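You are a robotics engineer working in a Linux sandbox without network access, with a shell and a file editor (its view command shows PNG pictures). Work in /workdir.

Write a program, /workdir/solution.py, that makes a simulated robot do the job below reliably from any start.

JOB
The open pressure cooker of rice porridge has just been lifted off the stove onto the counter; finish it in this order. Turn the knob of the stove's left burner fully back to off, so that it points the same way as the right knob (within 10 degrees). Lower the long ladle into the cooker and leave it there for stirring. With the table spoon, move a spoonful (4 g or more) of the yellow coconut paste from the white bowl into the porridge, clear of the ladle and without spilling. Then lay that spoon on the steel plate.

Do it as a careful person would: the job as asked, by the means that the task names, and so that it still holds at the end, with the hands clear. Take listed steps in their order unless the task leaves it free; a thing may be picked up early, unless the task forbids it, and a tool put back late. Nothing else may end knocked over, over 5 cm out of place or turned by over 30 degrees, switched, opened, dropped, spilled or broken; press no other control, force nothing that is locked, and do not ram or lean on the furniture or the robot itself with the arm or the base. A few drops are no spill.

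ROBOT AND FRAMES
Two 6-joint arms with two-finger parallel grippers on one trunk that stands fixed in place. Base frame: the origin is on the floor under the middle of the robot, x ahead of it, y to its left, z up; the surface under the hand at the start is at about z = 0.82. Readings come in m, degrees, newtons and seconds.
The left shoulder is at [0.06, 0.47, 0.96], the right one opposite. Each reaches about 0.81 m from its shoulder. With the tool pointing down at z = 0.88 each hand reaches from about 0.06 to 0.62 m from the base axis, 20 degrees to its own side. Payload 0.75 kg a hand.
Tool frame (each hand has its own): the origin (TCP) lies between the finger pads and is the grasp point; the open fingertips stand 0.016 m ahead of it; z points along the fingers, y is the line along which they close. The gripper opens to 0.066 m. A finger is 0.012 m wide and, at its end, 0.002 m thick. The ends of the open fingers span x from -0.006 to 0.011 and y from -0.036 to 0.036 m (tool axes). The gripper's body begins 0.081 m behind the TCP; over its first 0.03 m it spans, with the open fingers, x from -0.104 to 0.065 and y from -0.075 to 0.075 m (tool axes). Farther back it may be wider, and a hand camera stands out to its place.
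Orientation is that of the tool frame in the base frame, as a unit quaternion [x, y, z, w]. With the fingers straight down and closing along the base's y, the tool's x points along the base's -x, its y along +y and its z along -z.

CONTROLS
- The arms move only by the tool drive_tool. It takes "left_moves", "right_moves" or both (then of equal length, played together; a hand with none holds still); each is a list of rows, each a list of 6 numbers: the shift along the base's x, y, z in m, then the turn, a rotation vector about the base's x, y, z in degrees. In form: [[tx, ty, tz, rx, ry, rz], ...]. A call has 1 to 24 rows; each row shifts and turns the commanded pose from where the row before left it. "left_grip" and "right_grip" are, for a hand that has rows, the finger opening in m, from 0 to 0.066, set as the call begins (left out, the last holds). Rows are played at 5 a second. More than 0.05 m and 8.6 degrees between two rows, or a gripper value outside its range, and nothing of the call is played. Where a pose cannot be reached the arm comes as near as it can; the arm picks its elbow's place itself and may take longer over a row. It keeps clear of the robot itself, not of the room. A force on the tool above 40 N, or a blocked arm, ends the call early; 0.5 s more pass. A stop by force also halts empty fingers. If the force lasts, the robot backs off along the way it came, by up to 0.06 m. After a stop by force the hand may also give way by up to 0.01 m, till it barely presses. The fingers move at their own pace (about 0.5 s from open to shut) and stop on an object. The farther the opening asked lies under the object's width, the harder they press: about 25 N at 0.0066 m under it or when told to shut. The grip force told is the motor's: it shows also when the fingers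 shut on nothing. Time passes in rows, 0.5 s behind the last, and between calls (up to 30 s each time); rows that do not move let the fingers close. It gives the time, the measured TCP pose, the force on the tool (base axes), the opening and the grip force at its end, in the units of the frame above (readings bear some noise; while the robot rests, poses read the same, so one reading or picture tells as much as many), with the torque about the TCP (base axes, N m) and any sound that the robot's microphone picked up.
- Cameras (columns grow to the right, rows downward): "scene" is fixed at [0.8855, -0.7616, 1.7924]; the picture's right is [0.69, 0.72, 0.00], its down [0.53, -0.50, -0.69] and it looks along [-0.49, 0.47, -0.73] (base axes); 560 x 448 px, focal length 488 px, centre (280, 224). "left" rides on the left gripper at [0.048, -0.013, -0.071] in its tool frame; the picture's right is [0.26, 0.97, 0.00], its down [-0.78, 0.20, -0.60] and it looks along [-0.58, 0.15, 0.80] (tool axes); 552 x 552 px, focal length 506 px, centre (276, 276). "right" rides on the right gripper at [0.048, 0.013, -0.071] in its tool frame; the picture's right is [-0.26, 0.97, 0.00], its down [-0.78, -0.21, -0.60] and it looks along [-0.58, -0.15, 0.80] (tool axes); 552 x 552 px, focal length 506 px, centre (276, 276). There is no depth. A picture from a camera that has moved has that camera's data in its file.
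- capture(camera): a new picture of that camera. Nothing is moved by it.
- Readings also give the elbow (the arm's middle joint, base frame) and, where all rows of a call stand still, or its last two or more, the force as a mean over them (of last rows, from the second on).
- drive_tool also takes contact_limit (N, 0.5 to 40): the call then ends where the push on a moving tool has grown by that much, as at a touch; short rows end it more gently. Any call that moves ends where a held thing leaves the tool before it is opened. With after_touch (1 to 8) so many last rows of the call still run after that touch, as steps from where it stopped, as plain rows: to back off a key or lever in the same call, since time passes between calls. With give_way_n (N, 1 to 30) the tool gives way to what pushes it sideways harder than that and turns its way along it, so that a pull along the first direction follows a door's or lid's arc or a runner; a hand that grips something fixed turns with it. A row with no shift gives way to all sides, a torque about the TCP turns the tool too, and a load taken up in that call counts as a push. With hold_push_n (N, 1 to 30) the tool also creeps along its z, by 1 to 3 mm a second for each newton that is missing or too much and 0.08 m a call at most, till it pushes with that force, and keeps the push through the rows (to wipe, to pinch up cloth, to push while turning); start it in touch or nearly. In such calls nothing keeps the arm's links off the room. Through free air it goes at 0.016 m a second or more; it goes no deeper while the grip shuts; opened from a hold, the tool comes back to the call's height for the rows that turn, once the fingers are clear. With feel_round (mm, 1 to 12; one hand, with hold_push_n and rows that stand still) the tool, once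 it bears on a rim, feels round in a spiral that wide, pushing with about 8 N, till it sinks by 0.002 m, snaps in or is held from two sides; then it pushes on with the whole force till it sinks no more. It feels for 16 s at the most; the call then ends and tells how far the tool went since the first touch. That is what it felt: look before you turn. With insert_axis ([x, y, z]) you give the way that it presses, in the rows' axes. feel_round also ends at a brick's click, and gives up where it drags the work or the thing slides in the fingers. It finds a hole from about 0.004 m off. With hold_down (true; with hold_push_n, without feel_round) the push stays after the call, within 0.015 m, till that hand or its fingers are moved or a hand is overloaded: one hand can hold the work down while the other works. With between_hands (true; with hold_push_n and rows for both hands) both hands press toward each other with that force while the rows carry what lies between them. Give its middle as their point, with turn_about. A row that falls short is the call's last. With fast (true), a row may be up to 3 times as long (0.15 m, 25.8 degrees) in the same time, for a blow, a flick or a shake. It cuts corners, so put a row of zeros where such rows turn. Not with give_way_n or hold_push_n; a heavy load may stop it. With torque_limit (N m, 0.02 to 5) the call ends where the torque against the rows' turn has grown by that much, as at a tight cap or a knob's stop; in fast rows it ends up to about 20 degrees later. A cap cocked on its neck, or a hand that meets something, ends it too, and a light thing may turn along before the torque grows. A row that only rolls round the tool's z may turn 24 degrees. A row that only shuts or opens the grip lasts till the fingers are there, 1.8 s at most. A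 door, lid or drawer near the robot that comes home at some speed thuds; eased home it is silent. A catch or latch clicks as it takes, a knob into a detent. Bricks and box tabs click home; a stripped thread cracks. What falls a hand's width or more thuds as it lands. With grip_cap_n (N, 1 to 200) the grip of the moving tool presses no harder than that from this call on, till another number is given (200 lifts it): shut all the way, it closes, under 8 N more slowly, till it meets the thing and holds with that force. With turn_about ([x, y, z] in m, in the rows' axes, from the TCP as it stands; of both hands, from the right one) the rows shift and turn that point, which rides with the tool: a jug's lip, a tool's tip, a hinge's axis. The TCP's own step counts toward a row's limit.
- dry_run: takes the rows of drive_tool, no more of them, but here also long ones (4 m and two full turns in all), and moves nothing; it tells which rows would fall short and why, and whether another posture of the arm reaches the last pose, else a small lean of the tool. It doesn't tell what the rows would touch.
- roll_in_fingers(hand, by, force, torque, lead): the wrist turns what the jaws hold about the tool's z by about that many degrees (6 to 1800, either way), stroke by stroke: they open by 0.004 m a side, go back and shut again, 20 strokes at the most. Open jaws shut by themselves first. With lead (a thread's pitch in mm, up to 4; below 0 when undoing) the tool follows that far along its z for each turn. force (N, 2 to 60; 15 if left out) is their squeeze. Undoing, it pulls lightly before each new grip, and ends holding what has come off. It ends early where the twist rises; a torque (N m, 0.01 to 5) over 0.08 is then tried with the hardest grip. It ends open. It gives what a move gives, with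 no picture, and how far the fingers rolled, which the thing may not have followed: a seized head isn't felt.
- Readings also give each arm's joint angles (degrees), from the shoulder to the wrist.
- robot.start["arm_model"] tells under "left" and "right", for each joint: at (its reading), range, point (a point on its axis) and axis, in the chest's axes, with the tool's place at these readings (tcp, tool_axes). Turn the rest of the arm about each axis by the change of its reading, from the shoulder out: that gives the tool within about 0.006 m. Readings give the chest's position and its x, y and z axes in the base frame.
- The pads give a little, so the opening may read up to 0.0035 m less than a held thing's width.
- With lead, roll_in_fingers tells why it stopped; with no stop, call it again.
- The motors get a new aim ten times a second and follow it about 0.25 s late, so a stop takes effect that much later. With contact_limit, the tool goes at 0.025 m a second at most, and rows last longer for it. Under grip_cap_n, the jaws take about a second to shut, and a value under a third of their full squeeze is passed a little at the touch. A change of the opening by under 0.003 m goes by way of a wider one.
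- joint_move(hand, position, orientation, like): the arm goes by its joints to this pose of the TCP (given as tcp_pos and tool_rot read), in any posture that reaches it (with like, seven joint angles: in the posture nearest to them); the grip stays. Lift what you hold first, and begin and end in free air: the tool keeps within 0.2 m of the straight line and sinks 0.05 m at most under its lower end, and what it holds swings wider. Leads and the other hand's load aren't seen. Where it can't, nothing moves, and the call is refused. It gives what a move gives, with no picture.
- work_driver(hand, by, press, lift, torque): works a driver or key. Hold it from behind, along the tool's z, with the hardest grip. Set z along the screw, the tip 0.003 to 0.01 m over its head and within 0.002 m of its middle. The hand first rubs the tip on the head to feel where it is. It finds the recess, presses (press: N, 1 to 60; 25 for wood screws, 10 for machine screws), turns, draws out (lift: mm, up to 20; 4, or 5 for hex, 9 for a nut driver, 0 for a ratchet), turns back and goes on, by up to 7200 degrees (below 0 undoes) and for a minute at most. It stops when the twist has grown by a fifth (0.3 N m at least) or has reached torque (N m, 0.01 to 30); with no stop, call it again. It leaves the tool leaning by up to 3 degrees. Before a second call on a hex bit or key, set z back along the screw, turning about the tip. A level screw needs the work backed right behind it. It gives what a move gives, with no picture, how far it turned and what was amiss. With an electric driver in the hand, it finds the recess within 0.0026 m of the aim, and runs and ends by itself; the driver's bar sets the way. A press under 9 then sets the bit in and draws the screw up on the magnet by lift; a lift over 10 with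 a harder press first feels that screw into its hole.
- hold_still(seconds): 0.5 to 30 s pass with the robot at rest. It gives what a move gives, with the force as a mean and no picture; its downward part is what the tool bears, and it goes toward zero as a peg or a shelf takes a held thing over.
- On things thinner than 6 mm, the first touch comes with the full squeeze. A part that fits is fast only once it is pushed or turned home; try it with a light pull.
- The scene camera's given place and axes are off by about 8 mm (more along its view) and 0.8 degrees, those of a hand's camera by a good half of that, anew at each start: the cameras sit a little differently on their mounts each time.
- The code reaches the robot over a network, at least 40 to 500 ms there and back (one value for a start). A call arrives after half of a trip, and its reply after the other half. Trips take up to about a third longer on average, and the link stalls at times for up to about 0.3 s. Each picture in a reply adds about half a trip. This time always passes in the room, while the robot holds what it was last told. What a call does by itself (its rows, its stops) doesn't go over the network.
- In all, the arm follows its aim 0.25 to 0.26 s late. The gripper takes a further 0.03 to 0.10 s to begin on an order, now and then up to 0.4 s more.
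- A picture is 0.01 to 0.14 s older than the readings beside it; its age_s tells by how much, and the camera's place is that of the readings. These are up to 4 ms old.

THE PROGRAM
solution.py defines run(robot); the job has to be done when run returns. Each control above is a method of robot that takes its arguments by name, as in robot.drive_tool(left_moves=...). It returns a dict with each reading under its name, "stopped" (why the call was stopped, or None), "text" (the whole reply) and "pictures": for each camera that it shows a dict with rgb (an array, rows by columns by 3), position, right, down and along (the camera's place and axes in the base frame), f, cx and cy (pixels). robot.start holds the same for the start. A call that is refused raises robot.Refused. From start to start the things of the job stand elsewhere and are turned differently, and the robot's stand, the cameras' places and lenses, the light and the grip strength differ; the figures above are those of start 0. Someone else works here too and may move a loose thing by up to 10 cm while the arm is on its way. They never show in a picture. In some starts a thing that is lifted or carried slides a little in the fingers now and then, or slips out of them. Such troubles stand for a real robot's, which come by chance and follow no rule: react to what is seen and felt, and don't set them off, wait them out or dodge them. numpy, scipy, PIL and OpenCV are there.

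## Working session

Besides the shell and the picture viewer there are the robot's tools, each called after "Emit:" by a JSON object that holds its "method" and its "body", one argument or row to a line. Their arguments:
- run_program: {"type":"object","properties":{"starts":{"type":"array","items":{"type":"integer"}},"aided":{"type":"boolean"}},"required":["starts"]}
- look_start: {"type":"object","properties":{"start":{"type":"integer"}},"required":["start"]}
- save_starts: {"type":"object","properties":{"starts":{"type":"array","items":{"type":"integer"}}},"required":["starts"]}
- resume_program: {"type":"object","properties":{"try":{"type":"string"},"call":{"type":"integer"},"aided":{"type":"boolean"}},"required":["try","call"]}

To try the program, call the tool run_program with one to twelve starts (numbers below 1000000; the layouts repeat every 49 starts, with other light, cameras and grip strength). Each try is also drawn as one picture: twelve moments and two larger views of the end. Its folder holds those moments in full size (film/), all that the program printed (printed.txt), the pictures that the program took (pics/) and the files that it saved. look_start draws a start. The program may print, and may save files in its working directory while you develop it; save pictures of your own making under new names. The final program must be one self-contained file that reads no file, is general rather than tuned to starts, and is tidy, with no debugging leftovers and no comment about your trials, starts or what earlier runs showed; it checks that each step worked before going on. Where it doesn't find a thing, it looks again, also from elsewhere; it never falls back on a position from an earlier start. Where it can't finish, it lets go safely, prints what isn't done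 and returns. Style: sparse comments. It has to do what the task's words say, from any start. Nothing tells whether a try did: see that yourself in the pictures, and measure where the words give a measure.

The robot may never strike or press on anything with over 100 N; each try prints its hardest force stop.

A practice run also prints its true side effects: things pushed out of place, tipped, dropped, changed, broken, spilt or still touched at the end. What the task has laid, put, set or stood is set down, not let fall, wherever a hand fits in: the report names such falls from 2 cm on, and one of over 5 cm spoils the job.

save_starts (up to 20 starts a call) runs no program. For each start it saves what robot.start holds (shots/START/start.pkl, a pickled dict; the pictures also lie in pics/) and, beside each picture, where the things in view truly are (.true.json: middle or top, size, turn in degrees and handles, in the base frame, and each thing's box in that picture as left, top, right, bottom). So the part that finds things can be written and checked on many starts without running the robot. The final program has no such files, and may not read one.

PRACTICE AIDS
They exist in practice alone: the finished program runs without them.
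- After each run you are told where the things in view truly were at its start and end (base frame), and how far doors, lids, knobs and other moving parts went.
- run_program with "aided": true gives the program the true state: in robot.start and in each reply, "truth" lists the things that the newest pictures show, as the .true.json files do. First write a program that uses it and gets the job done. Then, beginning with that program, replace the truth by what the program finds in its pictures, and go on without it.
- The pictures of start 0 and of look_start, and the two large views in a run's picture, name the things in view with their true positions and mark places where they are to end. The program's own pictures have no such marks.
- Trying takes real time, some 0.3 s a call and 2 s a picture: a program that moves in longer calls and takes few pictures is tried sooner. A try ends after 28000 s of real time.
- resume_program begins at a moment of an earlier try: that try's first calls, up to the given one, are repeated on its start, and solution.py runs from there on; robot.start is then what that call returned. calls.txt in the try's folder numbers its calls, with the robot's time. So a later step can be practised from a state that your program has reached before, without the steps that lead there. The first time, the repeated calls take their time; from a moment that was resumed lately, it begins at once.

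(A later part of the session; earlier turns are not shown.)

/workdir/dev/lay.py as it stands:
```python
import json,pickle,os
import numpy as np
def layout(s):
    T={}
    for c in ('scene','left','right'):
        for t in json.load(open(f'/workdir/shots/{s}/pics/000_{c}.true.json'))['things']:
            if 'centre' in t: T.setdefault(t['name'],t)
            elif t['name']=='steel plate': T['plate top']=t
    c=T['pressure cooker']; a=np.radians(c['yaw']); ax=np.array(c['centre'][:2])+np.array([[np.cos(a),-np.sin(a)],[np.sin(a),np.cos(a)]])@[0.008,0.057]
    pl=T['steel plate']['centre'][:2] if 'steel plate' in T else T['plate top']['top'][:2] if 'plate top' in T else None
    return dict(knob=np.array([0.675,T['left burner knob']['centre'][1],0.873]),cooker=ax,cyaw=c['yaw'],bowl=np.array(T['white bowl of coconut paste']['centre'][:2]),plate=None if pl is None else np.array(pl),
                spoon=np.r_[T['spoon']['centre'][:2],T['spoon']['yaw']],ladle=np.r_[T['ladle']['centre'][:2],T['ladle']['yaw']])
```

```bash
cd /workdir; cat src/8_steps.py src/9_run.py; cat dev/mk.sh dev/dbg.py dev/x6.py dev/res.py
```

```text
    # ---- the ladle

    def leaning(self, cooker, heading, out=0.045, height=0.857, pitch=49):
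        """The ladle with its cup on the cooker's floor by the wall and its handle on the rim, or on its way there."""
        return lying(np.r_[cooker[:2], height] + toward(heading) * out, heading, pitch) @ Pose(-CUP)

    def ladle_way(self, in_hand):
        arm, ways = self.right, []
        for heading in (50, 40, 60, 30, 70, 20, -130, -140, -120, -150, -110):
            way = [self.leaning(arm.places['cooker'], heading, *stage) @ in_hand.inverse
                   for stage in ((0, 1.03, 15), (0.022, 0.955, 33), (0.04, 0.885, 49), ())]
            ways.append((-0.15 * abs(heading % 180 - 48) - 2 * (heading < 0), way))
        return arm.best_way(ways, but='cooker')

    def ladle_grasps(self):
        options = []
        for x, dip, lean in itertools.product((12, -4, 28), (48, 54, 60, 68, 76), (0, -10, 10, -18, 18)):
            hold = grasp(x * MM, dip, lean)
            merit = self.ladle_way(hold.inverse)[0]
            options.append((merit - 0.15 * abs(x - 16) - 0.1 * abs(dip - 52) - 0.5 * abs(lean), hold))
        return options

    def ladle_leans(self):
        """Look for the ladle's handle standing out of the cooker, and note where it is."""
        self.park(self.right)
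        for arm in (self.left, self.right):
            view = self.find_vessel(arm, 'cooker', 0.38)
            cooker = arm.places['cooker']
            view.hide_hull(np.vstack([cooker + ring(0.085) - UP * 0.085, cooker + ring(0.085) - UP * 0.14]), 0)
            doubt = np.diag(spread([8, 8, 4], 3) ** 2)
            guesses = [self.leaning(cooker, self.ladle_heading + swing) for swing in range(-45, 46, 3)]
            ladle = best_fit(view, 'ladle', guesses, doubt, whole=False)
            if ladle:
                self.ladle_heading = ladle.heading
                self.in_cooker = balls('ladle', ladle - cooker) + [0, 0, 0, 0.015]
                return True
        return False

    def put_ladle(self):
        arm = self.right
        if arm.in_hand and norm((arm.tool.p - arm.places['cooker'])[:2]) < 0.2 and self.ladle_leans():
            return
        self.park(self.left)
        self.find_vessel(arm, 'cooker')
        self.pick_up(arm, 'ladle')
        way = self.approach(arm, 'cooker', self.ladle_way)
        self.ladle_heading = (way[3] @ arm.in_hand).heading
        arm.move(*way[1:3], step=0.018)
        arm.settle(way[2], 0.003)
        arm.lower(way[3])
        self.release(arm)
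        if not self.ladle_leans():
            raise Slipped('the ladle is not seen in the cooker')
        self.park(arm)

    # ---- the spoon

    def spoon_at(self, in_hand, point, heading, pitch=0, roll=0):
        """Tool pose that has the middle of the spoon's bowl at a point."""
        return lying(point, heading, pitch, roll) @ Pose(-SCOOP) @ in_hand.inverse

    def scooping_way(self, in_hand, deeper=0):
        """From above the bowl, two strokes through the paste and out again with the spoon level."""
        arm, ways = self.left, []
        stroke = [(-24, 1, 44), (-24, -24 - deeper, 44), (-14, -26 - deeper, 41), (0, -28 - deeper, 37), (11, -28 - deeper, 35)]
        steps = [(-10, 71, 20), (-20, 26, 40), *stroke, (9, -4, 29), *stroke, (11, -20, 29), (11, -9, 20), (9, 9, 10), (5, 40, 4)]
        for swing in (0, -15, 15, -30, 30, -45, 45, -60):
            heading = bearing(arm.places['bowl'] - SHOULDER['left']) + swing
            ways.append((-0.05 * abs(swing + 5), [
                self.spoon_at(in_hand, arm.places['bowl'] + (toward(heading) * ahead + UP * up) * MM, heading, pitch)
                for ahead, up, pitch in steps]))
        return arm.best_way(ways, but='bowl')

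    def tipping_way(self, in_hand):
        """Roll the spoon over with its load above the porridge, to one side of the ladle."""
        arm, ways = self.left, []
        spot = arm.places['cooker'] + toward(self.ladle_heading % 180 + (100 if self.ladle_heading > 0 else 80)) * 0.05
        for swing, pitch, side, short in itertools.product((0, -12, 12, -24), (10, 0, -10), (1, -1), (0, 0.02, 0.04)):
            heading = bearing(spot - SHOULDER['left']) + swing
            way = [self.spoon_at(in_hand, spot + UP * 0.038 - toward(heading) * (0.01 + short * max(1 - roll / 50, 0)),
                                 heading, pitch, side * roll) for roll in (0, 25, 50, 80, 115)]
            ways.append((-0.1 * abs(swing) - 0.15 * abs(pitch - 5) - 150 * short,
                         [way[0] + UP * 0.03 - way[0].R[:, 2] * 0.05] + way))
        return arm.best_way(ways)

    def laying_way(self, in_hand):
        arm, ways = self.left, []
        for heading in range(-110, 111, 20):
            spoon = lying(np.r_[arm.places['plate'][:2], COUNTER + 0.007] - toward(heading) * 0.005, heading, 4)
            ways.append((-0.03 * abs(heading + 60), [spoon @ in_hand.inverse + UP * up for up in (0.12, 0.06, 0)]))
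        return arm.best_way(ways, but='plate')

    def spoon_grasps(self):
        options = []
        for x, dip in itertools.product((-19, -23), (48, 52, 56, 61, 66)):
            hold = grasp(x * MM, dip)
            merit = self.scooping_way(hold.inverse)[0] + self.tipping_way(hold.inverse)[0]
            options.append((merit - 0.4 * abs(x + 19) - 0.3 * abs(dip - 48), hold))
        return options

    def scoop(self):
        """Take paste onto the spoon, going deeper till the other hand's camera sees enough. Gives the grams."""
        arm = self.left
        for deeper in (1, 4, 7):
            way = self.approach(arm, 'bowl', lambda in_hand: self.scooping_way(in_hand, deeper))
            arm.move(*way[1:3], step=0.015)
            arm.settle(way[2])
            arm.move(*way[3:], step=0.008)
            arm.move(way[-1] + UP * 0.035, step=0.02)
            ahead = arm.tool @ arm.in_hand @ SCOOP - arm.places['bowl']
            watcher, grams = self.use(self.right), 0
            for distance in (0.28, 0.36):
                view = watcher.watch(watcher.places['bowl'] + ahead * 0.6, distance, 50)
                if view and watcher.survey(view, 'bowl'):
                    grams = lump_grams(view, watcher.places['bowl'] + ahead, watcher.places['bowl'])
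                    break
            if grams > SPOONFUL:
                break
        return grams

    def tip(self):
        """Empty the spoon into the porridge. Gives whether paste shows there."""
        arm = self.left
        self.find_vessel(self.right, 'cooker', 0.38)
        for rest in (4, 12):
            way = self.approach(arm, 'cooker', self.tipping_way)
            arm.move(*way[1:], step=0.02, rest=rest)
            arm.move(*way[::-1])
            view = self.find_vessel(self.right, 'cooker', 0.38)
            view.hide_hull(arm.tool @ arm.in_hand @ (SCOOP + ring(0.04)), 5)
            if flecks(view, self.right.places['cooker'] - UP * 0.09, 0.07) > 20:
                return True
        return False

    def add_paste(self):
        arm = self.left
        for name in ('plate', 'bowl'):
            self.find_vessel(arm, name, 0.3)
        self.pick_up(arm, 'spoon')
        for _ in range(3):
            grams = self.scoop()
            self.added += grams * self.tip()
            if self.added > SPOONFUL:
                return
        raise Trouble('too little paste has reached the porridge')

    def spoon_on_plate(self):
        view = self.find_vessel(self.left, 'plate', 0.36)
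        return flecks(view, self.left.places['plate'] - UP * 0.005, 0.1) > 40

    def lay_spoon(self):
        arm = self.use(self.left)
        if not arm.held:
            if self.spoon_on_plate():
                return
            self.pick_up(arm, 'spoon')
        self.put_down(arm, self.approach(arm, 'plate', self.laying_way)[-1] @ arm.in_hand)
        if not self.spoon_on_plate():
            raise Slipped('the spoon is not seen on the plate')

    def withdraw(self):
        """Lay down whatever is still held, and take both hands clear."""
        for arm in (self.left, self.right):
            for place in self.free_places(arm, arm.held) if arm.held else ():
                if arm.held and self.use(arm).rate([place @ arm.in_hand.inverse + UP * up for up in (0, 0.06)]) > -np.inf:
                    self.put_down(arm, place)
            self.park(arm)


def run(robot):
    job = Job(robot)
    steps = {'turn the left burner off': job.turn_knob_off, 'put the ladle in the cooker': job.put_ladle,
             'add the paste to the porridge': job.add_paste, 'lay the spoon on the plate': job.lay_spoon}
    try:
        for name, step in list(steps.items()):
            job.persist(step)
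            del steps[name]
    except (Trouble, robot.Refused) as why:
        print(f'Stopped: {why}. Not done: {"; ".join(steps)}.')
    try:
        job.withdraw()
    except (Trouble, robot.Refused) as why:
        print(f'The hands are not clear: {why}.')
#!/bin/sh
cd /workdir; cat src/[0-8]*.py dev/dbg.py dev/$1.py > solution.py; python3 -m py_compile solution.py

# ======== development wrapper
import pickle, time
np.set_printoptions(precision=1, suppress=True, linewidth=200)
MISS = [0]; LOG = []; WAS = {}; TRUE = {}; NOW = [0.0]
class Spy:
    def __init__(s, robot): s._r = robot; s.start = robot.start; s.Refused = robot.Refused; s.note('start', {}, robot.start)
    def note(s, name, k, r):
        LOG.append((name, k, {a: b for a, b in r.items() if a != 'text'}))
        NOW[0] = r.get('t', NOW[0])
        for t in r.get('truth', []):
            if 'centre' in t:
                n = t['name']; TRUE[n] = t
                if n in ('pressure cooker', 'steel plate', 'white bowl of coconut paste'):
                    if n in WAS and norm(np.subtract(t['centre'], WAS[n])) > 0.006: print(f' MOVED {n} #{len(LOG)-1}', np.subtract(t['centre'], WAS.pop(n)) * 1e3)
                    WAS.setdefault(n, t['centre'])
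                elif n in ('spoon', 'ladle') and JOB:
                    if not (JOB[0].left if n == 'spoon' else JOB[0].right).in_hand:
                        if n in WAS and norm(np.subtract(t['centre'], WAS[n])) > 0.006: print(f' MOVED {n} #{len(LOG)-1}', (np.subtract(t['centre'], WAS.pop(n)) * 1e3).round())
                        WAS.setdefault(n, t['centre'])
        extra = [l[:90] for l in r['text'].split('\n') if l and l != 'heard: click' and 'changed by as much' not in l and ('out of reach' in l or not l.startswith(('left', 'right', 't:', 'chest', 'stops so', 'picture', 'scene')))]
        if extra and name not in ('start', 'capture') and (TRUE.get('left burner knob', {}).get('now', 0) > 6 and len(LOG) > 20 or len(LOG) > 14): print(f' !! #{len(LOG)-1}', [e.replace('the force on the tool passed its limit ', '')[:58] for e in extra])
    def __getattr__(s, name):
        f = getattr(s._r, name)
        def call(**k):
            r = f(**k); s.note(name, k, r)
            if JOB: LOG[-1][2]['snap'] = snapshot()
            return r
        return call
def true_place(name):
    key = {'bowl': 'white bowl of coconut paste', 'plate': 'steel plate', 'cooker': 'pressure cooker', 'knob': 'left burner knob'}.get(name, name)
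    if key not in TRUE: return np.full(3, np.nan)
    t = TRUE[key]; c = np.array(t['centre'])
    if name == 'cooker': c = c + rz(t['yaw'] * DEG) @ [0.008, 0.057, 0]
    if name == 'knob': c[0] += 0.009
    if name in HEIGHT: c[2] = HEIGHT[name]
    return c
VERBOSE = set()
_survey = Arm.survey
def survey(self, view, *names):
    f = _survey(self, view, *names)
    if 'see' in VERBOSE:
        print(f' see {self.side[0]} t={NOW[0]} #{len(LOG)-1}', ' '.join(f"{n}:{(p.p-true_place(n))*1e3}s{p.support:.2f}" + (f" ang {p.angle and round(p.angle,1)}/{TRUE.get('left burner knob',{}).get('now')}" if n == 'knob' else '') for n, p in f.items()), 'missing', [n for n in names if n not in f], self.state[:7] / DEG)
    return f
Arm.survey = survey
_play = Arm.play
def play(self, path, *a, **k):
    r = _play(self, path, *a, **k)
    if len(path): LOG[-1][2]['wanted'] = (self.side, path[-1] - self.error(path[-1]), self.sliding.copy())
    if 'move' in VERBOSE and len(path):
        print(f" go {self.side[0]} t={NOW[0]} #{len(LOG)-1} n={len(path)} err {(self.tool @ TIP - forward(self.side, path[-1]) @ TIP)*1e3} F {norm(self.reply[self.side+'_force']):.0f} q3 {self.reading[2]/DEG:.0f}", f"knob {TRUE.get('left burner knob',{}).get('now')}" if 'knob' in VERBOSE else '')
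    return r
Arm.play = play
MIDDLE = {'spoon': np.array([0, 0, 0.009]), 'ladle': np.array([0, 0, 0.005])}
DRIFT = {}
_play2 = Arm.play
def play2(self, path, *a, **k):
    try: return _play2(self, path, *a, **k)
    finally:
        n = self.held
        if n and any(t['name'] == n for t in LOG[-1][2].get('truth', [])):
            e = self.tool @ self.in_hand; t = TRUE[n]
            d = np.r_[(e.inverse @ t['centre'] - MIDDLE[n]) * 1e3, t['tilt'] - np.degrees(np.arccos((e.R @ ry(-10 * DEG * (n == 'ladle')))[2, 2])), self.gap * 1e4]
            LOG[-1][2]['in_hand'] = (self.in_hand.p, self.in_hand.R); LOG[-1][2]['state'] = self.state.copy()
            if n == 'spoon' and t['tilt'] > 90:
                c = true_place('cooker'); p = np.array(t['centre']) + e.R @ (SCOOP - MIDDLE[n]) - c; h = TRUE['ladle']['yaw'] + 180
                print(f" tip r {norm(p[:2])*1e3:.0f} off ladle {abs(np.cross(toward(h), p + c - TRUE['ladle']['centre'])[2])*1e3:.0f} z {p[2]*1e3:.0f}")
            elif (n not in DRIFT and (np.abs(d[:4]) / [8, 8, 6, 5]).max() > 1) or n in DRIFT and (np.abs(d - DRIFT[n]) / [9, 99, 8, 7, 6]).max() > 1:
                print(f' hold {n} #{len(LOG)-1}', d.round().astype(int)); DRIFT[n] = d
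            DRIFT.setdefault(n, d)
Arm.play = play2
def rel(name, pose):
    t = TRUE[name]; h = t['yaw'] + (180 if name == 'ladle' else 0)
    return f"{(pose.p - np.r_[t['centre'][:2], COUNTER]) * 1e3} {(pose.heading - h + 180) % 360 - 180:.1f}"
_sight = Job.sight
def sight(self, arm, view, name, near=None):
    p = _sight(self, arm, view, name, near)
    MISS[0] += not p
    if 'sight' in VERBOSE or not p and MISS[0] < 5: print(f' {name} #{len(LOG)-1}', p and f"{rel(name, p)} s{p.support:.2f}/{soundness(name, p):.2f}")
    return p
Job.sight = sight
import copy, base64, zlib
JOB = []
_init = Job.__init__
def init(self, robot): _init(self, robot); JOB[:] = [self]
Job.__init__ = init
def plain(o):
    if isinstance(o, Pose): return ('Pose', o.p.copy(), o.R.copy())
    if isinstance(o, dict): return {k: plain(v) for k, v in o.items()}
    return copy.deepcopy(o)
def unplain(o):
    if isinstance(o, tuple) and len(o) == 3 and isinstance(o[0], str): return Pose(o[1], o[2])
    if isinstance(o, dict): return {k: unplain(v) for k, v in o.items()}
    return o
def snapshot():
    j = JOB[0]; skip = ('robot', 'reply', 'left', 'right', 'empty')
    return {k: plain({a: b for a, b in vars(o).items() if a not in skip}) for k, o in (('job', j), ('left', j.left), ('right', j.right))}
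def restore(robot):
    S = unplain(pickle.loads(zlib.decompress(base64.b64decode(SNAP))))
    job = Job.__new__(Job); vars(job).update(S['job']); job.robot = robot
    for side in ('left', 'right'):
        a = Arm.__new__(Arm); vars(a).update(S[side]); a.robot = robot; a.read(robot.start); setattr(job, side, a)
        if 'command' not in S[side]: a.command = a.holding()
    JOB[:] = [job]; return job
_lump, _flecks, _leans = lump_grams, flecks, Job.ladle_leans
def lump_grams(*a): g = _lump(*a); print(f' g {g:.1f} #{len(LOG)-1}'); return g
def flecks(*a): g = _flecks(*a); print(f' fl {g} #{len(LOG)-1}'); return g
def leans(self):
    r = _leans(self); t = TRUE['ladle']
    if not r or abs((self.ladle_heading - t['yaw']) % 360 - 180) > 6 or 'right' in LOG[-1][2].get('pictures', {}): print(f' leans {r} #{len(LOG)-1} {self.ladle_heading:.0f} vs', t['yaw'] + 180, t['tilt'])
    return r
Job.ladle_leans = leans
def wrap(body):
    def run(robot):
        try: body(Spy(robot))
        finally: pickle.dump(LOG, open('log.pkl', 'wb'))
    return run
def body(robot):
    job = Job(robot); marks = []
    try:
        for step in (job.turn_knob_off, job.put_ladle, job.add_paste, job.lay_spoon):
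            job.persist(step); marks.append(len(LOG) - 1)
    except Trouble as e:
        import traceback
        print('TROUBLE', e, len(LOG) - 1, [f.name for f in traceback.extract_tb(e.__traceback__)][2:])
    job.withdraw()
    print(marks)
run = wrap(body)
# usage: res.py run call script  -> solution.py that restores the job's state at that call
exec(open('/workdir/dev/load.py').read())
import base64,zlib
run,call,script=sys.argv[1],int(sys.argv[2]),sys.argv[3]; L=load(run)
if 'snap' in L[call][2]: S=L[call][2]['snap']
else:
    S={'job':{'in_cooker':np.zeros((0,4)),'ladle_heading':50}}
    for side in SIGN:
        a=Arm(Fake(L),side); d={k:v for k,v in vars(a).items() if k not in('robot','command')}; d['mount']=('Pose',a.mount.p,a.mount.R); d['trust']=.3; S[side]=d
    d=S['left']; r=L[call][2]; d['state']=r['state']; d['in_hand']=('Pose',)+r['in_hand']; d['held']='spoon'; d['sliding']=r['wanted'][2]
    d['doubt']=np.diag(np.r_[np.diag(d['doubt'])[:10]*.2,[.005**2]*8])
    d['places']={n:np.r_[d['state'][10+2*i:12+2*i],HEIGHT[n]] for i,n in enumerate(LANDMARKS)}
src=''.join(open(f).read() for f in sorted(glob.glob('/workdir/src/[0-8]*.py')))+open('/workdir/dev/dbg.py').read()
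open('/workdir/solution.py','w').write(src+f"\nSNAP = {base64.b64encode(zlib.compress(pickle.dumps(S)))!r}\n"+open(f'/workdir/dev/{script}.py').read())
```

```bash
cd /workdir; cat dev/t21.py dev/t22.py dev/t37.py dev/load.py; for s in 1 19 21 22 23 24 25 26 27 28; do echo "== $s"; cat runs/047_start$s/printed.txt | tr '\n' ';' | cut -c1-900; echo; done; ls runs/047_start22
```

```text
exec(open('/workdir/dev/load.py').read())
# usage: t21.py run:i,j,k run:i ...  [cols size]
ims=[]; A=[a for a in sys.argv[1:] if ':' in a]; B=[int(a) for a in sys.argv[1:] if ':' not in a] or [4,400]
for a in A:
    run,idx=a.split(':'); L=load(run)
    for i in map(int,idx.split(',')):
        while L[i][0]!='capture': i+=1
        for side,pic in L[i][2]['pictures'].items(): ims.append(label(canvas(View(pic))[::-1,::-1].copy(),f"{run} {i} {side[0]}"))
sheet(ims,*B)
exec(open('/workdir/dev/load.py').read())
# crops round the spoon's scoop in right-camera pictures: t22.py run [run...]
ims=[]
for run in sys.argv[1:]:
  L=load(run)
  for i,(n,k,r) in enumerate(L):
    if n=='capture' and 'right' in r['pictures']:
        t=[t for t in r['truth'] if t['name']=='spoon']
        if not t or t[0]['centre'][2]<.87: continue
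        t=t[0]; v=View(r['pictures']['right']); c=v.project(lying(t['centre'],t['yaw'],t['tilt'] if t['tilt']<60 else 0)@[.062,0,.004]); k=2.2
        M=np.array([[k,0,200-k*c[0]],[0,k,150-k*c[1]]])
        ims.append(label(cv2.warpAffine(canvas(v,1),M,(400,300),flags=cv2.INTER_CUBIC)[::-1,::-1].copy(),f"{run} {i} tilt {t['tilt']}"))
sheet(ims,4,400)
exec(open('/workdir/dev/t30.py').read().split("if __name__")[0])
# lump size on logged right-camera pictures with a level spoon over the bowl
for run in sys.argv[1:]:
  L=load(run); T={}
  for i,(n,k,r) in enumerate(L):
    for t in r.get('truth',[]):
        if 'centre' in t: T[t['name']]=t
    if n=='capture' and 'right' in r['pictures']:
        t=[t for t in r['truth'] if t['name']=='spoon']
        if not t or t[0]['centre'][2]<.87 or t[0]['tilt']>40: continue
        t=t[0]; v=View(r['pictures']['right']); s=lying(t['centre'],t['yaw'],t['tilt'])@[.062,0,.004]
        b=find_rim(v,'bowl',np.diag(spread([25,25,6],3)**2))
        if b: print(run,i,round(lump_grams(v,s+b.p-place(T,'bowl'),b.p),1),end=' | ')
import glob,sys,pickle,json,time
sys.path.insert(0,'/workdir/dev')
exec(compile(''.join(open(_f).read() for _f in sorted(glob.glob('/workdir/src/[0-8]*.py'))),'all','exec'))
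from lay import layout
np.set_printoptions(precision=2,suppress=True,linewidth=190)
def start(i): return pickle.load(open(f'/workdir/shots/{i}/start.pkl','rb'))
def joints(r,side): return np.radians(np.delete(r[side+'_joint angles'],2))*SIGN[side]
def canvas(v,g=0.7): return np.ascontiguousarray((255*(v.rgb/255.)**g).astype(np.uint8))
def draw(im,v,shape,pose,col=(0,255,0),r=1):
    uv,n,seen=v.trace(shape,pose)
    for p,s in zip(uv,seen):
        if abs(p).max()<3000: cv2.circle(im,tuple(np.int32(p+.5).tolist()),r,col if s else (255,0,0),-1)
def label(im,t): cv2.putText(im,str(t),(4,16),0,0.55,(0,255,255),2); return im
def sheet(ims,cols=4,size=480,out='/workdir/dev/m0.png'):
    ims=[cv2.resize(i,(size,int(size*ims[0].shape[0]/ims[0].shape[1])),interpolation=cv2.INTER_AREA if i.shape[1]>size else cv2.INTER_CUBIC) for i in ims]; ims+=[ims[0]*0]*(-len(ims)%cols)
    cv2.imwrite(out,np.vstack([np.hstack(ims[i:i+cols]) for i in range(0,len(ims),cols)])[...,::-1])
class Fake:
    def __init__(s,L): s.start=L[0][2]
def load(run):
    d=sorted(glob.glob(f'/workdir/runs/{run}*'),key=len)[0]; return pickle.load(open(d+'/log.pkl','rb'))
def views(run,side='left'):
    """(index, arm, picture, truth) for each capture of that side; the arm holds the latest readings."""
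    L=load(run); arm=Arm(Fake(L),side); T={}
    for i,(n,k,r) in enumerate(L):
        for t in r.get('truth',[]):
            if 'centre' in t: T[t['name']]=t
        if side+'_finger_gap' in r: arm.read(r)
        if side in r.get('pictures',{}): yield i,arm,r['pictures'][side],dict(T)
def place(T,name):
    key={'bowl':'white bowl of coconut paste','plate':'steel plate','cooker':'pressure cooker','knob':'left burner knob'}.get(name,name)
    if key not in T: return np.full(3,np.nan)
    t=T[key]; c=np.array(t['centre'])
    if name=='cooker': c=c+rz(t['yaw']*DEG)@[0.008,0.057,0]
    if name=='knob': c[0]+=0.009
    if name in HEIGHT: c[2]=HEIGHT[name]
    return c
== 1
 ladle #18 None; leans True #44 39 vs 50.0 37; hold spoon #59 [ -8 -16   2   1  75]; g 2.0 #67; g 3.0 #75; g 4.9 #83; tip r 59 off ladle 61 z 35; fl 558 #92; fl 443 #101;[8, 44, 92, 101];

== 19
 leans True #40 42 vs 51.0 36; g 4.5 #63; MOVED white bowl of coconut paste #68 [ 5. -4.  0.]; g 3.6 #71; g 5.6 #79; tip r 60 off ladle 60 z 34; fl 397 #88; hold spoon #97 [-14  -2  -7  10  70]; hold spoon #100 [-16  -4   1   3  68]; fl 259 #104;[10, 40, 88, 104];

== 21
 !! #42 ['stopped in row 1 (right hand): at 41 N (the reading']; !! #44 ['stopped in row 4 (right hand): at 40 N (the reading']; hold spoon #64 [ 6 11 -1  0 75]; g 6.0 #72; tip r 57 off ladle 73 z 35; fl 960 #81; hold spoon #86 [-5 -9 -2 -2 75]; hold spoon #89 [10 -6  0  1 78]; fl 524 #96;[8, 49, 81, 96];

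== 22
 spoon #40 None; spoon #42 None; g 4.6 #62; g 3.5 #71; g 2.4 #80; tip r 62 off ladle 61 z 35; fl 444 #89; g 3.0 #97; g 4.5 #106; g 2.7 #114; tip r 62 off ladle 61 z 35; fl 415 #123; hold spoon #124 [-8  3 -4  5 65]; fl 426 #132;[8, 34, 123, 132];

== 23
 hold ladle #22 [ -7  11  -3   0 241]; !! #23 ['heard: thud', 'stopped in row 10 (right hand): the held thing left the to'];Trying again: the ladle has slipped from the fingers.; leans False #28 50 vs 88.0 10; ladle #33 None; MOVED pressure cooker #45 [55. -3.  0.]; hold ladle #45 [-13   2  -2  18 241];TROUBLE the cooker is out of reach 52 ['put_ladle', 'approach', 'planned']; hold ladle #53 [-11  -4 -10  20 242];[8];

== 24
 leans True #39 40 vs 50.0 36; hold spoon #57 [-18  -1   2  13  52]; tip r 283 off ladle 213 z 6; tip r 290 off ladle 219 z -61;Trying again: the spoon has slipped from the fingers.; spoon #68 None; spoon #70 None; spoon #72 None; spoon #74 None;TROUBLE the spoon is not to be seen 90 ['add_paste', 'pick_up', 'find_utensil'];[15, 39];

== 25
 !! #22 ['stopped in row 4 (right hand): the held thing left the too'];Trying again: the ladle has slipped from the fingers.; ladle #26 None; hold spoon #61 [ 9  2 -2  0 82]; MOVED white bowl of coconut paste #67 [ 5. -5.  0.]; g 9.0 #70; tip r 58 off ladle 61 z 31; fl 754 #79; hold spoon #84 [-3 -7 -6  7 78]; fl 410 #93;[8, 46, 79, 93];

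== 26
 hold ladle #22 [ -3  10  -8   0 239]; hold spoon #52 [ 0 11  2  0 80]; hold spoon #57 [ 9  4  2 -2 80]; g 3.1 #60; g 7.0 #68; tip r 55 off ladle 52 z 33; fl 338 #77; fl 525 #86;[8, 34, 77, 86];

== 27
 spoon #41 None; spoon #43 None; MOVED spoon #49 [ 36. -65.   0.]; spoon #50 None; spoon #53 None; g 2.5 #74; g 2.0 #83; MOVED white bowl of coconut paste #89 [ 6. -4.  0.]; g 6.0 #92; tip r 56 off ladle 56 z 35; fl 563 #101; fl 510 #110;[8, 35, 101, 110];

== 28
 leans True #34 40 vs 49.0 37; hold spoon #49 [-14  -6  -2   0  68]; g 1.0 #58; g 2.8 #66; g 3.1 #74; tip r 64 off ladle 65 z 32; fl 568 #83; g 0.8 #94; g 2.6 #103; g 5.2 #112; tip r 65 off ladle 66 z 32; fl 591 #121; fl 594 #130;[8, 34, 121, 130];

calls.txt
film
film.png
log.pkl
pics
printed.txt
solution.py
```

```bash
cd /workdir/dev; python3 t22.py 047_start22 047_start28 047_start25 047_start21 047_start27
```

```text
(no output)
```

View /workdir/dev/m0.png

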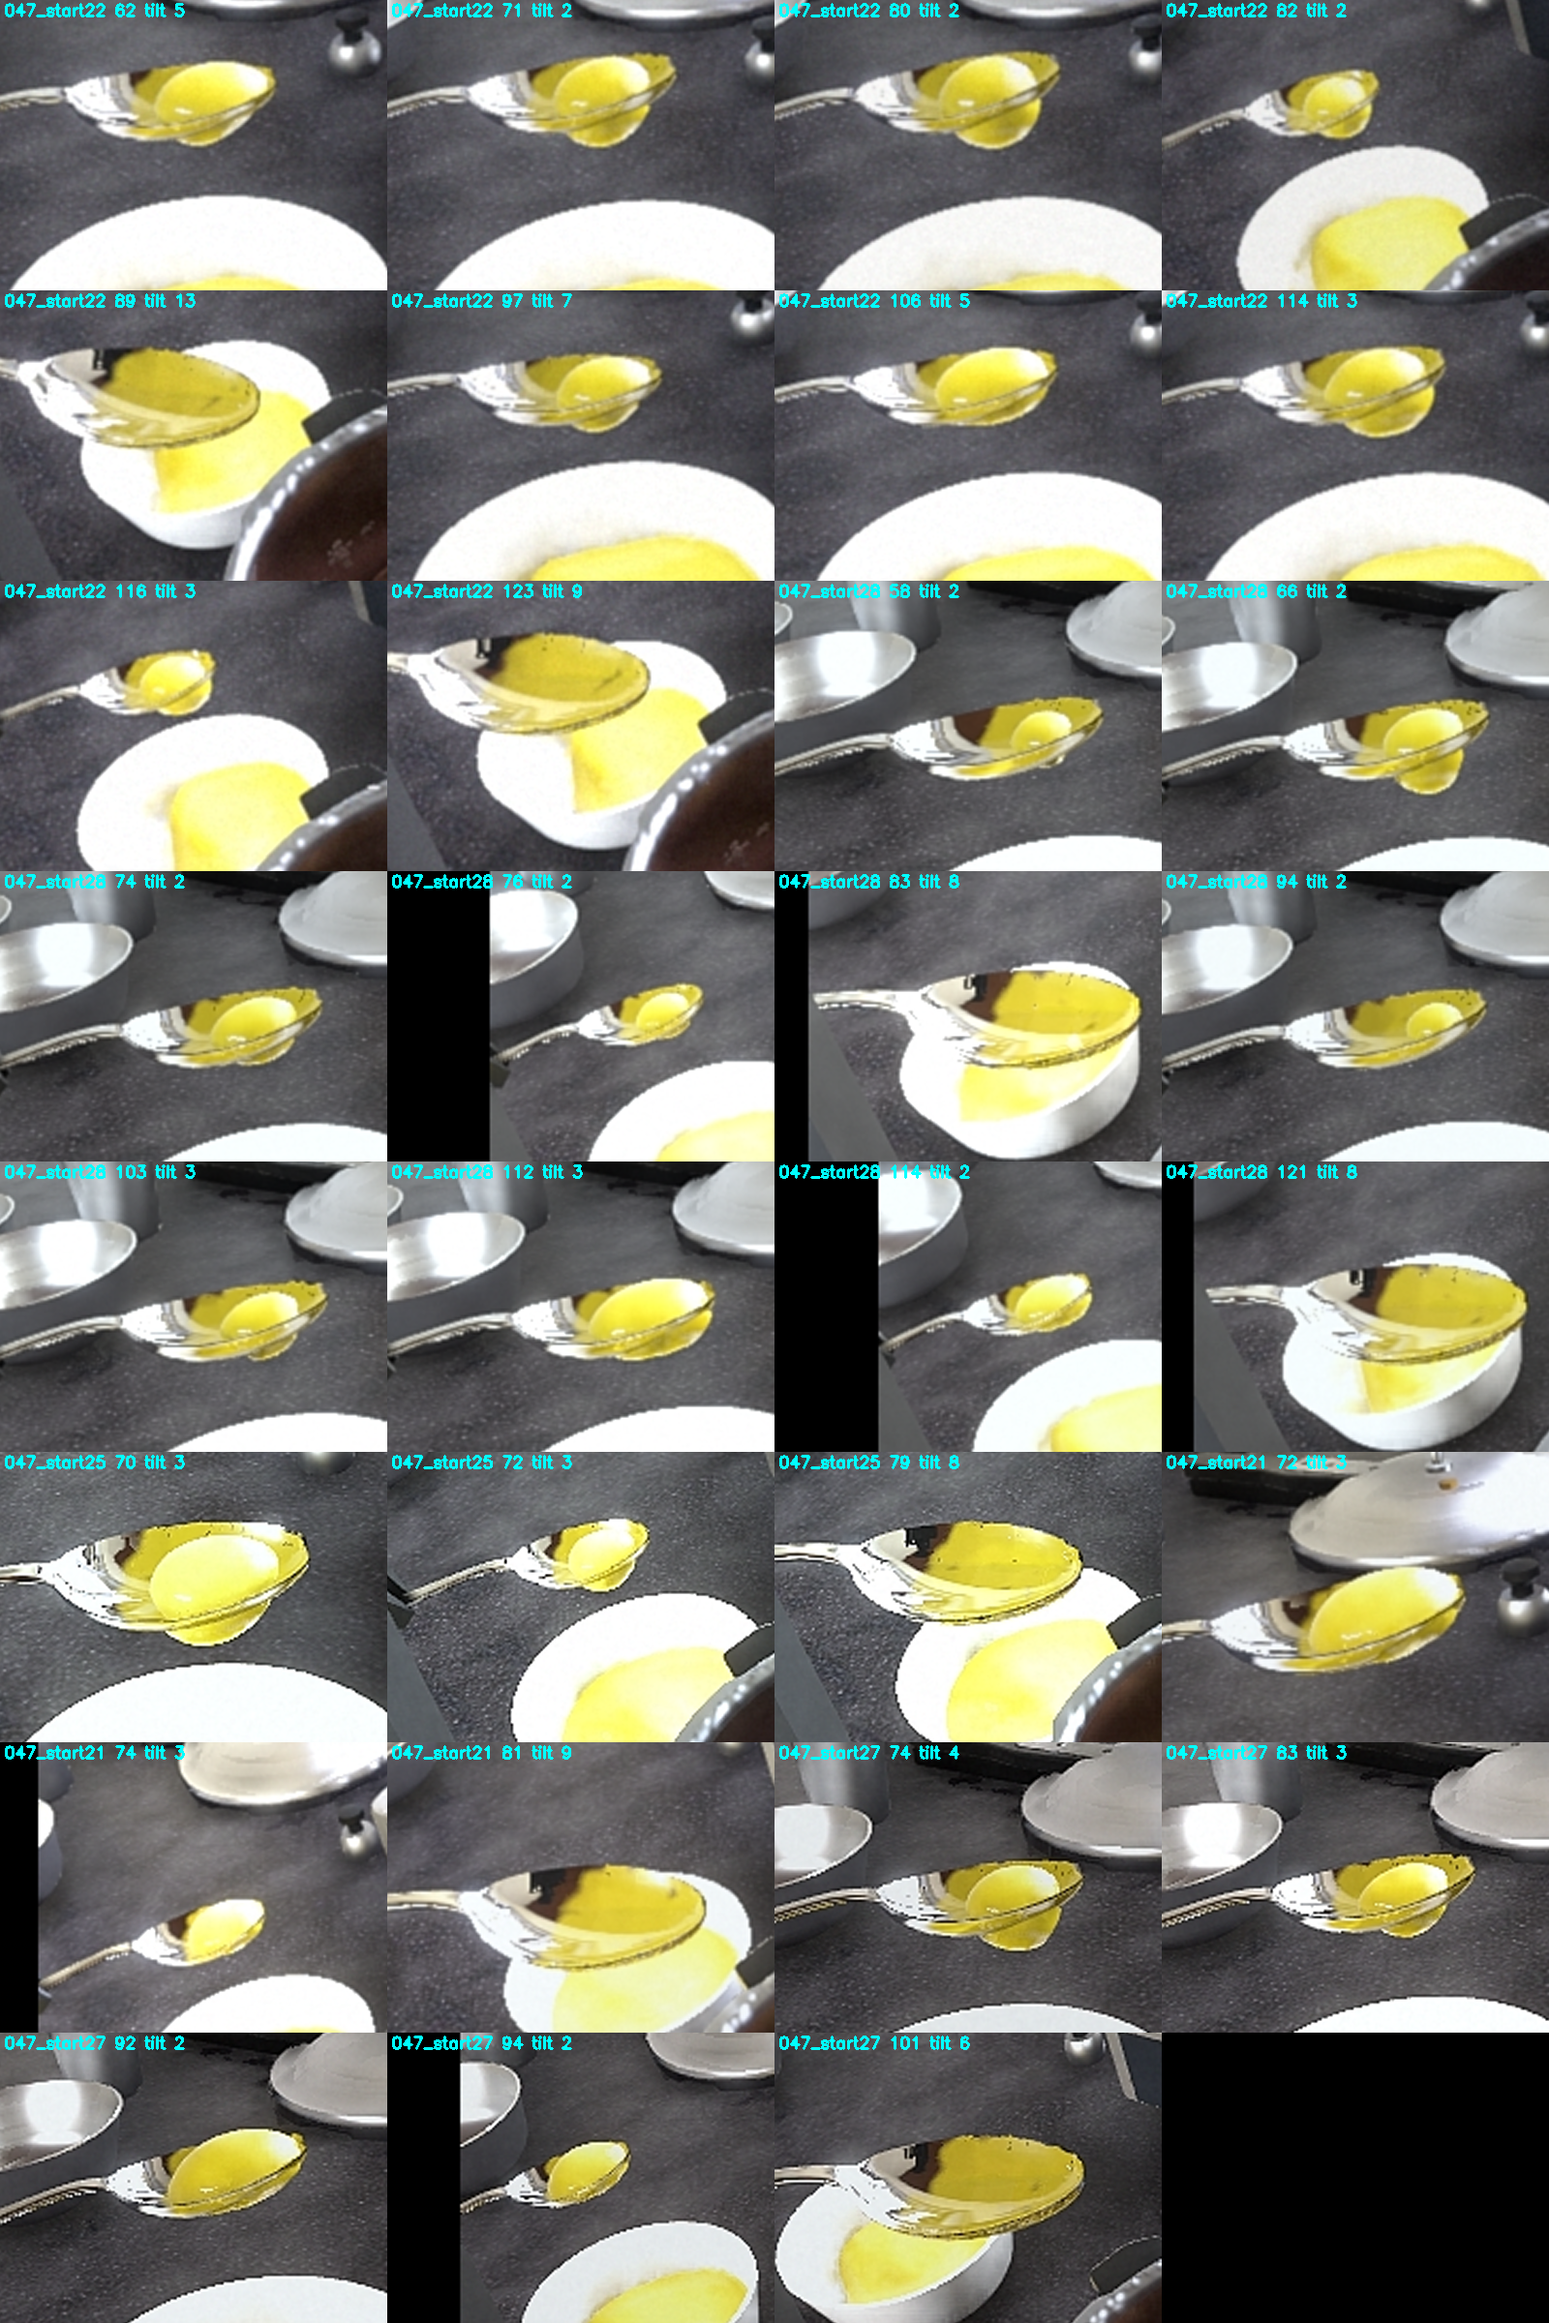

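```bash
cd /workdir; cat > solution.py <<'E'
def run(robot):
    pass
E
cat dev/x9.py; head -70 runs/047_start22/calls.txt | tail -12 | cut -c1-150
```

```text
def body(robot):
    job = Job(robot); job.turn_knob_off(); arm = job.left
    job.find_vessel(arm, 'bowl', 0.3); job.pick_up(arm, 'spoon')
    arm.travel(job.planned(job.scooping_way, 'bowl')[0])
    job.use(job.right).watch(arm.places['bowl'] + UP * 0.05, 0.27, 50)
    arm.survey(arm.look_past(), 'bowl'); print('resume at', len(LOG) - 1)
    way = job.planned(job.scooping_way, 'bowl')
    arm.move(*way[1:3], step=0.015); arm.settle(way[2]); arm.move(*way[3:], step=0.007)
    arm.move(way[-1] + UP * 0.04); job.right.look()
run = wrap(body)
59 92.8 s drive_tool
60 93.8 s drive_tool
61 96.5 s drive_tool
62 96.6 s capture
63 98.0 s drive_tool
64 98.0 s capture
65 99.9 s drive_tool
66 100.6 s drive_tool
67 106.0 s drive_tool
68 110.3 s drive_tool
69 111.3 s drive_tool
70 112.1 s drive_tool
```

Emit:
{"method": "resume_program", "body": {
  "try": "047_start22",
  "call": 62,
  "aided": true
}}

```text
start 22: the program ran to its end; ended at 97 s after 0 calls; force stops 0; side effects: spilled 8 ml or g; paste spoon is still touched; something was spilt; picture: runs/048_start22/film.png
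truly, at the start (base frame, m): left burner knob middle [0.666, 0.07, 0.873], turned to 90.0 degrees (shut 0.0, open 180.0); ladle middle [0.298, -0.347, 0.825], turned -89.0 degrees; pressure cooker middle [0.432, -0.127, 0.89], turned 0.0 degrees; spoon middle [0.315, 0.212, 0.829], turned -118.0 degrees; white bowl of coconut paste middle [0.483, 0.163, 0.85], turned 96.0 degrees; steel plate top [0.336, 0.44, 0.821], turned -171.0 degrees
truly, at the end (base frame, m): left burner knob middle [0.666, 0.07, 0.873], turned to -0.0 degrees (shut 0.0, open 180.0); ladle middle [0.401, -0.113, 0.929], turned -132.0 degrees; pressure cooker middle [0.432, -0.127, 0.89], turned 0.0 degrees; spoon middle [0.438, 0.197, 0.955], turned -36.0 degrees; white bowl of coconut paste middle [0.484, 0.162, 0.85], turned 95.0 degrees; steel plate top [0.336, 0.44, 0.821], turned -171.0 degrees; steel plate middle [0.336, 0.44, 0.83], turned -171.0 degrees; pressure weight middle [0.735, 0.315, 0.837], turned -90.0 degrees; lighter button middle [0.717, -0.082, 0.916], slid to -0.0 (shut 0.0, open 0.014); steel bowl middle [0.585, 0.56, 0.845], turned -90.0 degrees; right burner knob middle [0.666, -0.241, 0.873], turned to 0.0 degrees (shut 0.0, open 180.0); left burner head middle [0.844, 0.1, 0.914], turned -90.0 degrees; left pan support middle [0.844, 0.1, 0.919], turned -90.0 degrees; gas lighter middle [0.805, -0.089, 0.915], turned -94.0 degrees
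truly, parts that move: left burner knob turns from 0 (shut) to 180 (open) degrees: 90 at the start, -0 to 90 on the way, -0 at the end; lighter button slides from 0 (shut) to 14 (open) mm: -0 at the start, -0 to -0 on the way, -0 at the end; right burner knob turns from 0 (shut) to 180 (open) degrees: 0 at the start, 0 to 0 on the way, 0 at the end
```

Emit:
{"method": "resume_program", "body": {
  "try": "047_start28",
  "call": 58,
  "aided": true
}}

```text
start 28: the program ran to its end; ended at 99 s after 0 calls; force stops 0; side effects: paste spoon is still touched; something was spilt; picture: runs/049_start28/film.png
truly, at the start (base frame, m): left burner knob middle [0.666, 0.02, 0.873], turned to 90.0 degrees (shut 0.0, open 180.0); ladle middle [0.298, -0.397, 0.825], turned -89.0 degrees; pressure cooker middle [0.432, -0.177, 0.89], turned 0.0 degrees; spoon middle [0.262, 0.079, 0.829], turned -74.0 degrees; white bowl of coconut paste middle [0.498, 0.178, 0.85], turned -145.0 degrees; steel plate top [0.355, 0.452, 0.821], turned -91.0 degrees; steel plate middle [0.355, 0.452, 0.83], turned -91.0 degrees; steel tumbler middle [0.56, 0.78, 0.866], turned -90.0 degrees; steel bowl middle [0.58, 0.655, 0.845], turned -90.0 degrees
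truly, at the end (base frame, m): left burner knob middle [0.666, 0.02, 0.873], turned to 2.7 degrees (shut 0.0, open 180.0); ladle middle [0.403, -0.164, 0.928], turned -131.0 degrees; pressure cooker middle [0.432, -0.177, 0.89], turned 0.0 degrees; spoon middle [0.441, 0.212, 0.956], turned -33.0 degrees; white bowl of coconut paste middle [0.498, 0.178, 0.85], turned -145.0 degrees; steel plate top [0.355, 0.452, 0.821], turned -91.0 degrees; steel plate middle [0.355, 0.452, 0.83], turned -91.0 degrees; pressure weight middle [0.735, 0.265, 0.837], turned -90.0 degrees; steel bowl middle [0.585, 0.51, 0.845], turned -90.0 degrees; lighter button middle [0.717, -0.132, 0.916], slid to -0.0 (shut 0.0, open 0.014); gas lighter middle [0.805, -0.139, 0.915], turned -94.0 degrees; right burner knob middle [0.666, -0.291, 0.873], turned to 0.0 degrees (shut 0.0, open 180.0)
truly, parts that move: left burner knob turns from 0 (shut) to 180 (open) degrees: 90 at the start, 2.7 to 90 on the way, 2.7 at the end; lighter button slides from 0 (shut) to 14 (open) mm: -0 at the start, -0 to -0 on the way, -0 at the end; right burner knob turns from 0 (shut) to 180 (open) degrees: 0 at the start, 0 to 0 on the way, 0 at the end; left store cupboard door turns from 0 (shut) to 108 (open) degrees: 0 at the start, 0 to 0 on the way, 0 at the end
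```

Emit:
{"method": "resume_program", "body": {
  "try": "047_start28",
  "call": 74,
  "aided": true
}}

```text
start 28: the program ran to its end; ended at 130 s after 0 calls; force stops 0; side effects: spilled 5 ml or g; paste spoon is still touched; something was spilt; picture: runs/050_start28/film.png
truly, at the start (base frame, m): left burner knob middle [0.666, 0.02, 0.873], turned to 90.0 degrees (shut 0.0, open 180.0); ladle middle [0.298, -0.397, 0.825], turned -89.0 degrees; pressure cooker middle [0.432, -0.177, 0.89], turned 0.0 degrees; spoon middle [0.262, 0.079, 0.829], turned -74.0 degrees; white bowl of coconut paste middle [0.498, 0.178, 0.85], turned -145.0 degrees; steel plate top [0.355, 0.452, 0.821], turned -91.0 degrees; steel plate middle [0.355, 0.452, 0.83], turned -91.0 degrees; steel tumbler middle [0.56, 0.78, 0.866], turned -90.0 degrees; steel bowl middle [0.58, 0.655, 0.845], turned -90.0 degrees
truly, at the end (base frame, m): left burner knob middle [0.666, 0.02, 0.873], turned to 2.7 degrees (shut 0.0, open 180.0); ladle middle [0.403, -0.164, 0.928], turned -131.0 degrees; pressure cooker middle [0.432, -0.177, 0.89], turned 0.0 degrees; spoon middle [0.445, 0.214, 0.956], turned -33.0 degrees; white bowl of coconut paste middle [0.498, 0.178, 0.85], turned -145.0 degrees; steel plate top [0.355, 0.452, 0.821], turned -91.0 degrees; steel plate middle [0.355, 0.452, 0.83], turned -91.0 degrees; pressure weight middle [0.735, 0.265, 0.837], turned -90.0 degrees; steel bowl middle [0.585, 0.51, 0.845], turned -90.0 degrees; lighter button middle [0.717, -0.132, 0.916], slid to -0.0 (shut 0.0, open 0.014); gas lighter middle [0.805, -0.139, 0.915], turned -94.0 degrees; right burner knob middle [0.666, -0.291, 0.873],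 turned to 0.0 degrees (shut 0.0, open 180.0); left burner head middle [0.844, 0.05, 0.914], turned -90.0 degrees; left pan support middle [0.844, 0.05, 0.919], turned -90.0 degrees
truly, parts that move: left burner knob turns from 0 (shut) to 180 (open) degrees: 90 at the start, 2.7 to 90 on the way, 2.7 at the end; lighter button slides from 0 (shut) to 14 (open) mm: -0 at the start, -0 to -0 on the way, -0 at the end; right burner knob turns from 0 (shut) to 180 (open) degrees: 0 at the start, 0 to 0 on the way, 0 at the end
```

Emit:
{"method": "resume_program", "body": {
  "try": "047_start27",
  "call": 83,
  "aided": true
}}

```text
start 27: the program ran to its end; ended at 134 s after 0 calls; force stops 0; side effects: spilled 6 ml or g; paste spoon is still touched; something was spilt; picture: runs/051_start27/film.png
truly, at the start (base frame, m): left burner knob middle [0.666, 0.02, 0.873], turned to 90.0 degrees (shut 0.0, open 180.0); ladle middle [0.298, -0.397, 0.825], turned -89.0 degrees; pressure cooker middle [0.432, -0.177, 0.89], turned 0.0 degrees; spoon middle [0.294, 0.147, 0.829], turned -137.0 degrees; white bowl of coconut paste middle [0.494, 0.199, 0.85], turned 88.0 degrees; steel plate top [0.351, 0.424, 0.821], turned 152.0 degrees
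truly, at the end (base frame, m): left burner knob middle [0.666, 0.02, 0.873], turned to -0.0 degrees (shut 0.0, open 180.0); ladle middle [0.401, -0.164, 0.929], turned -132.0 degrees; pressure cooker middle [0.432, -0.177, 0.89], turned 0.0 degrees; spoon middle [0.446, 0.228, 0.956], turned -32.0 degrees; white bowl of coconut paste middle [0.496, 0.198, 0.85], turned 89.0 degrees; steel plate top [0.351, 0.424, 0.821], turned 152.0 degrees; steel plate middle [0.351, 0.424, 0.83], turned 152.0 degrees; pressure weight middle [0.735, 0.265, 0.837], turned -90.0 degrees; steel bowl middle [0.585, 0.51, 0.845], turned -90.0 degrees; lighter button middle [0.717, -0.132, 0.916], slid to -0.0 (shut 0.0, open 0.014); gas lighter middle [0.805, -0.139, 0.915], turned -94.0 degrees
truly, parts that move: left burner knob turns from 0 (shut) to 180 (open) degrees: 90 at the start, -0 to 90 on the way, -0 at the end; lighter button slides from 0 (shut) to 14 (open) mm: -0 at the start, -0 to -0 on the way, -0 at the end; right burner knob turns from 0 (shut) to 180 (open) degrees: 0 at the start, 0 to 0 on the way, 0 at the end
```

Emit:
{"method": "resume_program", "body": {
  "try": "047_start1",
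  "call": 67,
  "aided": true
}}

```text
start 1: the program ran to its end; ended at 152 s after 0 calls; force stops 0; side effects: spilled 7 ml or g; paste spoon is still touched; something was spilt; picture: runs/052_start1/film.png
truly, at the start (base frame, m): left burner knob middle [0.666, 0.02, 0.873], turned to 90.0 degrees (shut 0.0, open 180.0); ladle middle [0.301, -0.163, 0.825], turned 88.0 degrees; pressure cooker middle [0.476, -0.243, 0.89], turned 5.0 degrees; spoon middle [0.292, 0.101, 0.829], turned 155.0 degrees; white bowl of coconut paste middle [0.488, 0.166, 0.85], turned 96.0 degrees; steel plate top [0.386, 0.447, 0.821], turned -92.0 degrees
truly, at the end (base frame, m): left burner knob middle [0.666, 0.02, 0.873], turned to -0.0 degrees (shut 0.0, open 180.0); ladle middle [0.443, -0.232, 0.929], turned -130.0 degrees; pressure cooker middle [0.476, -0.243, 0.89], turned 5.0 degrees; spoon middle [0.441, 0.203, 0.956], turned -36.0 degrees; white bowl of coconut paste middle [0.488, 0.166, 0.85], turned 96.0 degrees; steel plate top [0.386, 0.447, 0.821], turned -92.0 degrees; steel plate middle [0.386, 0.447, 0.83], turned -92.0 degrees; pressure weight middle [0.735, 0.265, 0.837], turned -90.0 degrees; steel bowl middle [0.585, 0.51, 0.845], turned -90.0 degrees; lighter button middle [0.716, -0.132, 0.916], slid to -0.0 (shut 0.0, open 0.014); gas lighter middle [0.805, -0.139, 0.915], turned -94.0 degrees; right burner knob middle [0.666, -0.291, 0.873], turned to 0.0 degrees (shut 0.0, open 180.0)
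truly, parts that move: left burner knob turns from 0 (shut) to 180 (open) degrees: 90 at the start, -0 to 90 on the way, -0 at the end; lighter button slides from 0 (shut) to 14 (open) mm: -0 at the start, -0 to -0 on the way, -0 at the end; right burner knob turns from 0 (shut) to 180 (open) degrees: 0 at the start, 0 to 0 on the way, 0 at the end; left pot cupboard door turns from 0 (shut) to 108 (open) degrees: 0 at the start, 0 to 0 on the way, 0 at the end
```

Emit:
{"method": "resume_program", "body": {
  "try": "047_start26",
  "call": 60,
  "aided": true
}}

```text
start 26: the program ran to its end; ended at 92 s after 0 calls; force stops 0; side effects: spilled 10 ml or g; paste spoon is still touched; something was spilt; picture: runs/053_start26/film.png
truly, at the start (base frame, m): left burner knob middle [0.666, 0.02, 0.873], turned to 90.0 degrees (shut 0.0, open 180.0); ladle middle [0.298, -0.397, 0.825], turned -89.0 degrees; pressure cooker middle [0.432, -0.177, 0.89], turned 0.0 degrees; spoon middle [0.251, 0.129, 0.829], turned -94.0 degrees; white bowl of coconut paste middle [0.5, 0.132, 0.85], turned -151.0 degrees; steel plate top [0.327, 0.444, 0.821], turned -64.0 degrees
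truly, at the end (base frame, m): left burner knob middle [0.666, 0.02, 0.873], turned to -0.0 degrees (shut 0.0, open 180.0); ladle middle [0.4, -0.161, 0.928], turned -131.0 degrees; pressure cooker middle [0.432, -0.177, 0.89], turned 0.0 degrees; spoon middle [0.454, 0.166, 0.956], turned -38.0 degrees; white bowl of coconut paste middle [0.501, 0.131, 0.85], turned -151.0 degrees; steel plate top [0.327, 0.444, 0.821], turned -64.0 degrees; steel plate middle [0.327, 0.444, 0.83], turned -64.0 degrees; pressure weight middle [0.735, 0.265, 0.837], turned -90.0 degrees; steel bowl middle [0.585, 0.51, 0.845], turned -90.0 degrees; lighter button middle [0.717, -0.132, 0.916], slid to -0.0 (shut 0.0, open 0.014); left burner head middle [0.844, 0.05, 0.914], turned -90.0 degrees; left pan support middle [0.844, 0.05, 0.919], turned -90.0 degrees
truly, parts that move: left burner knob turns from 0 (shut) to 180 (open) degrees: 90 at the start, -0 to 90 on the way, -0 at the end; lighter button slides from 0 (shut) to 14 (open) mm: -0 at the start, -0 to -0 on the way, -0 at the end; right burner knob turns from 0 (shut) to 180 (open) degrees: 0 at the start, 0 to 0 on the way, 0 at the end
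```

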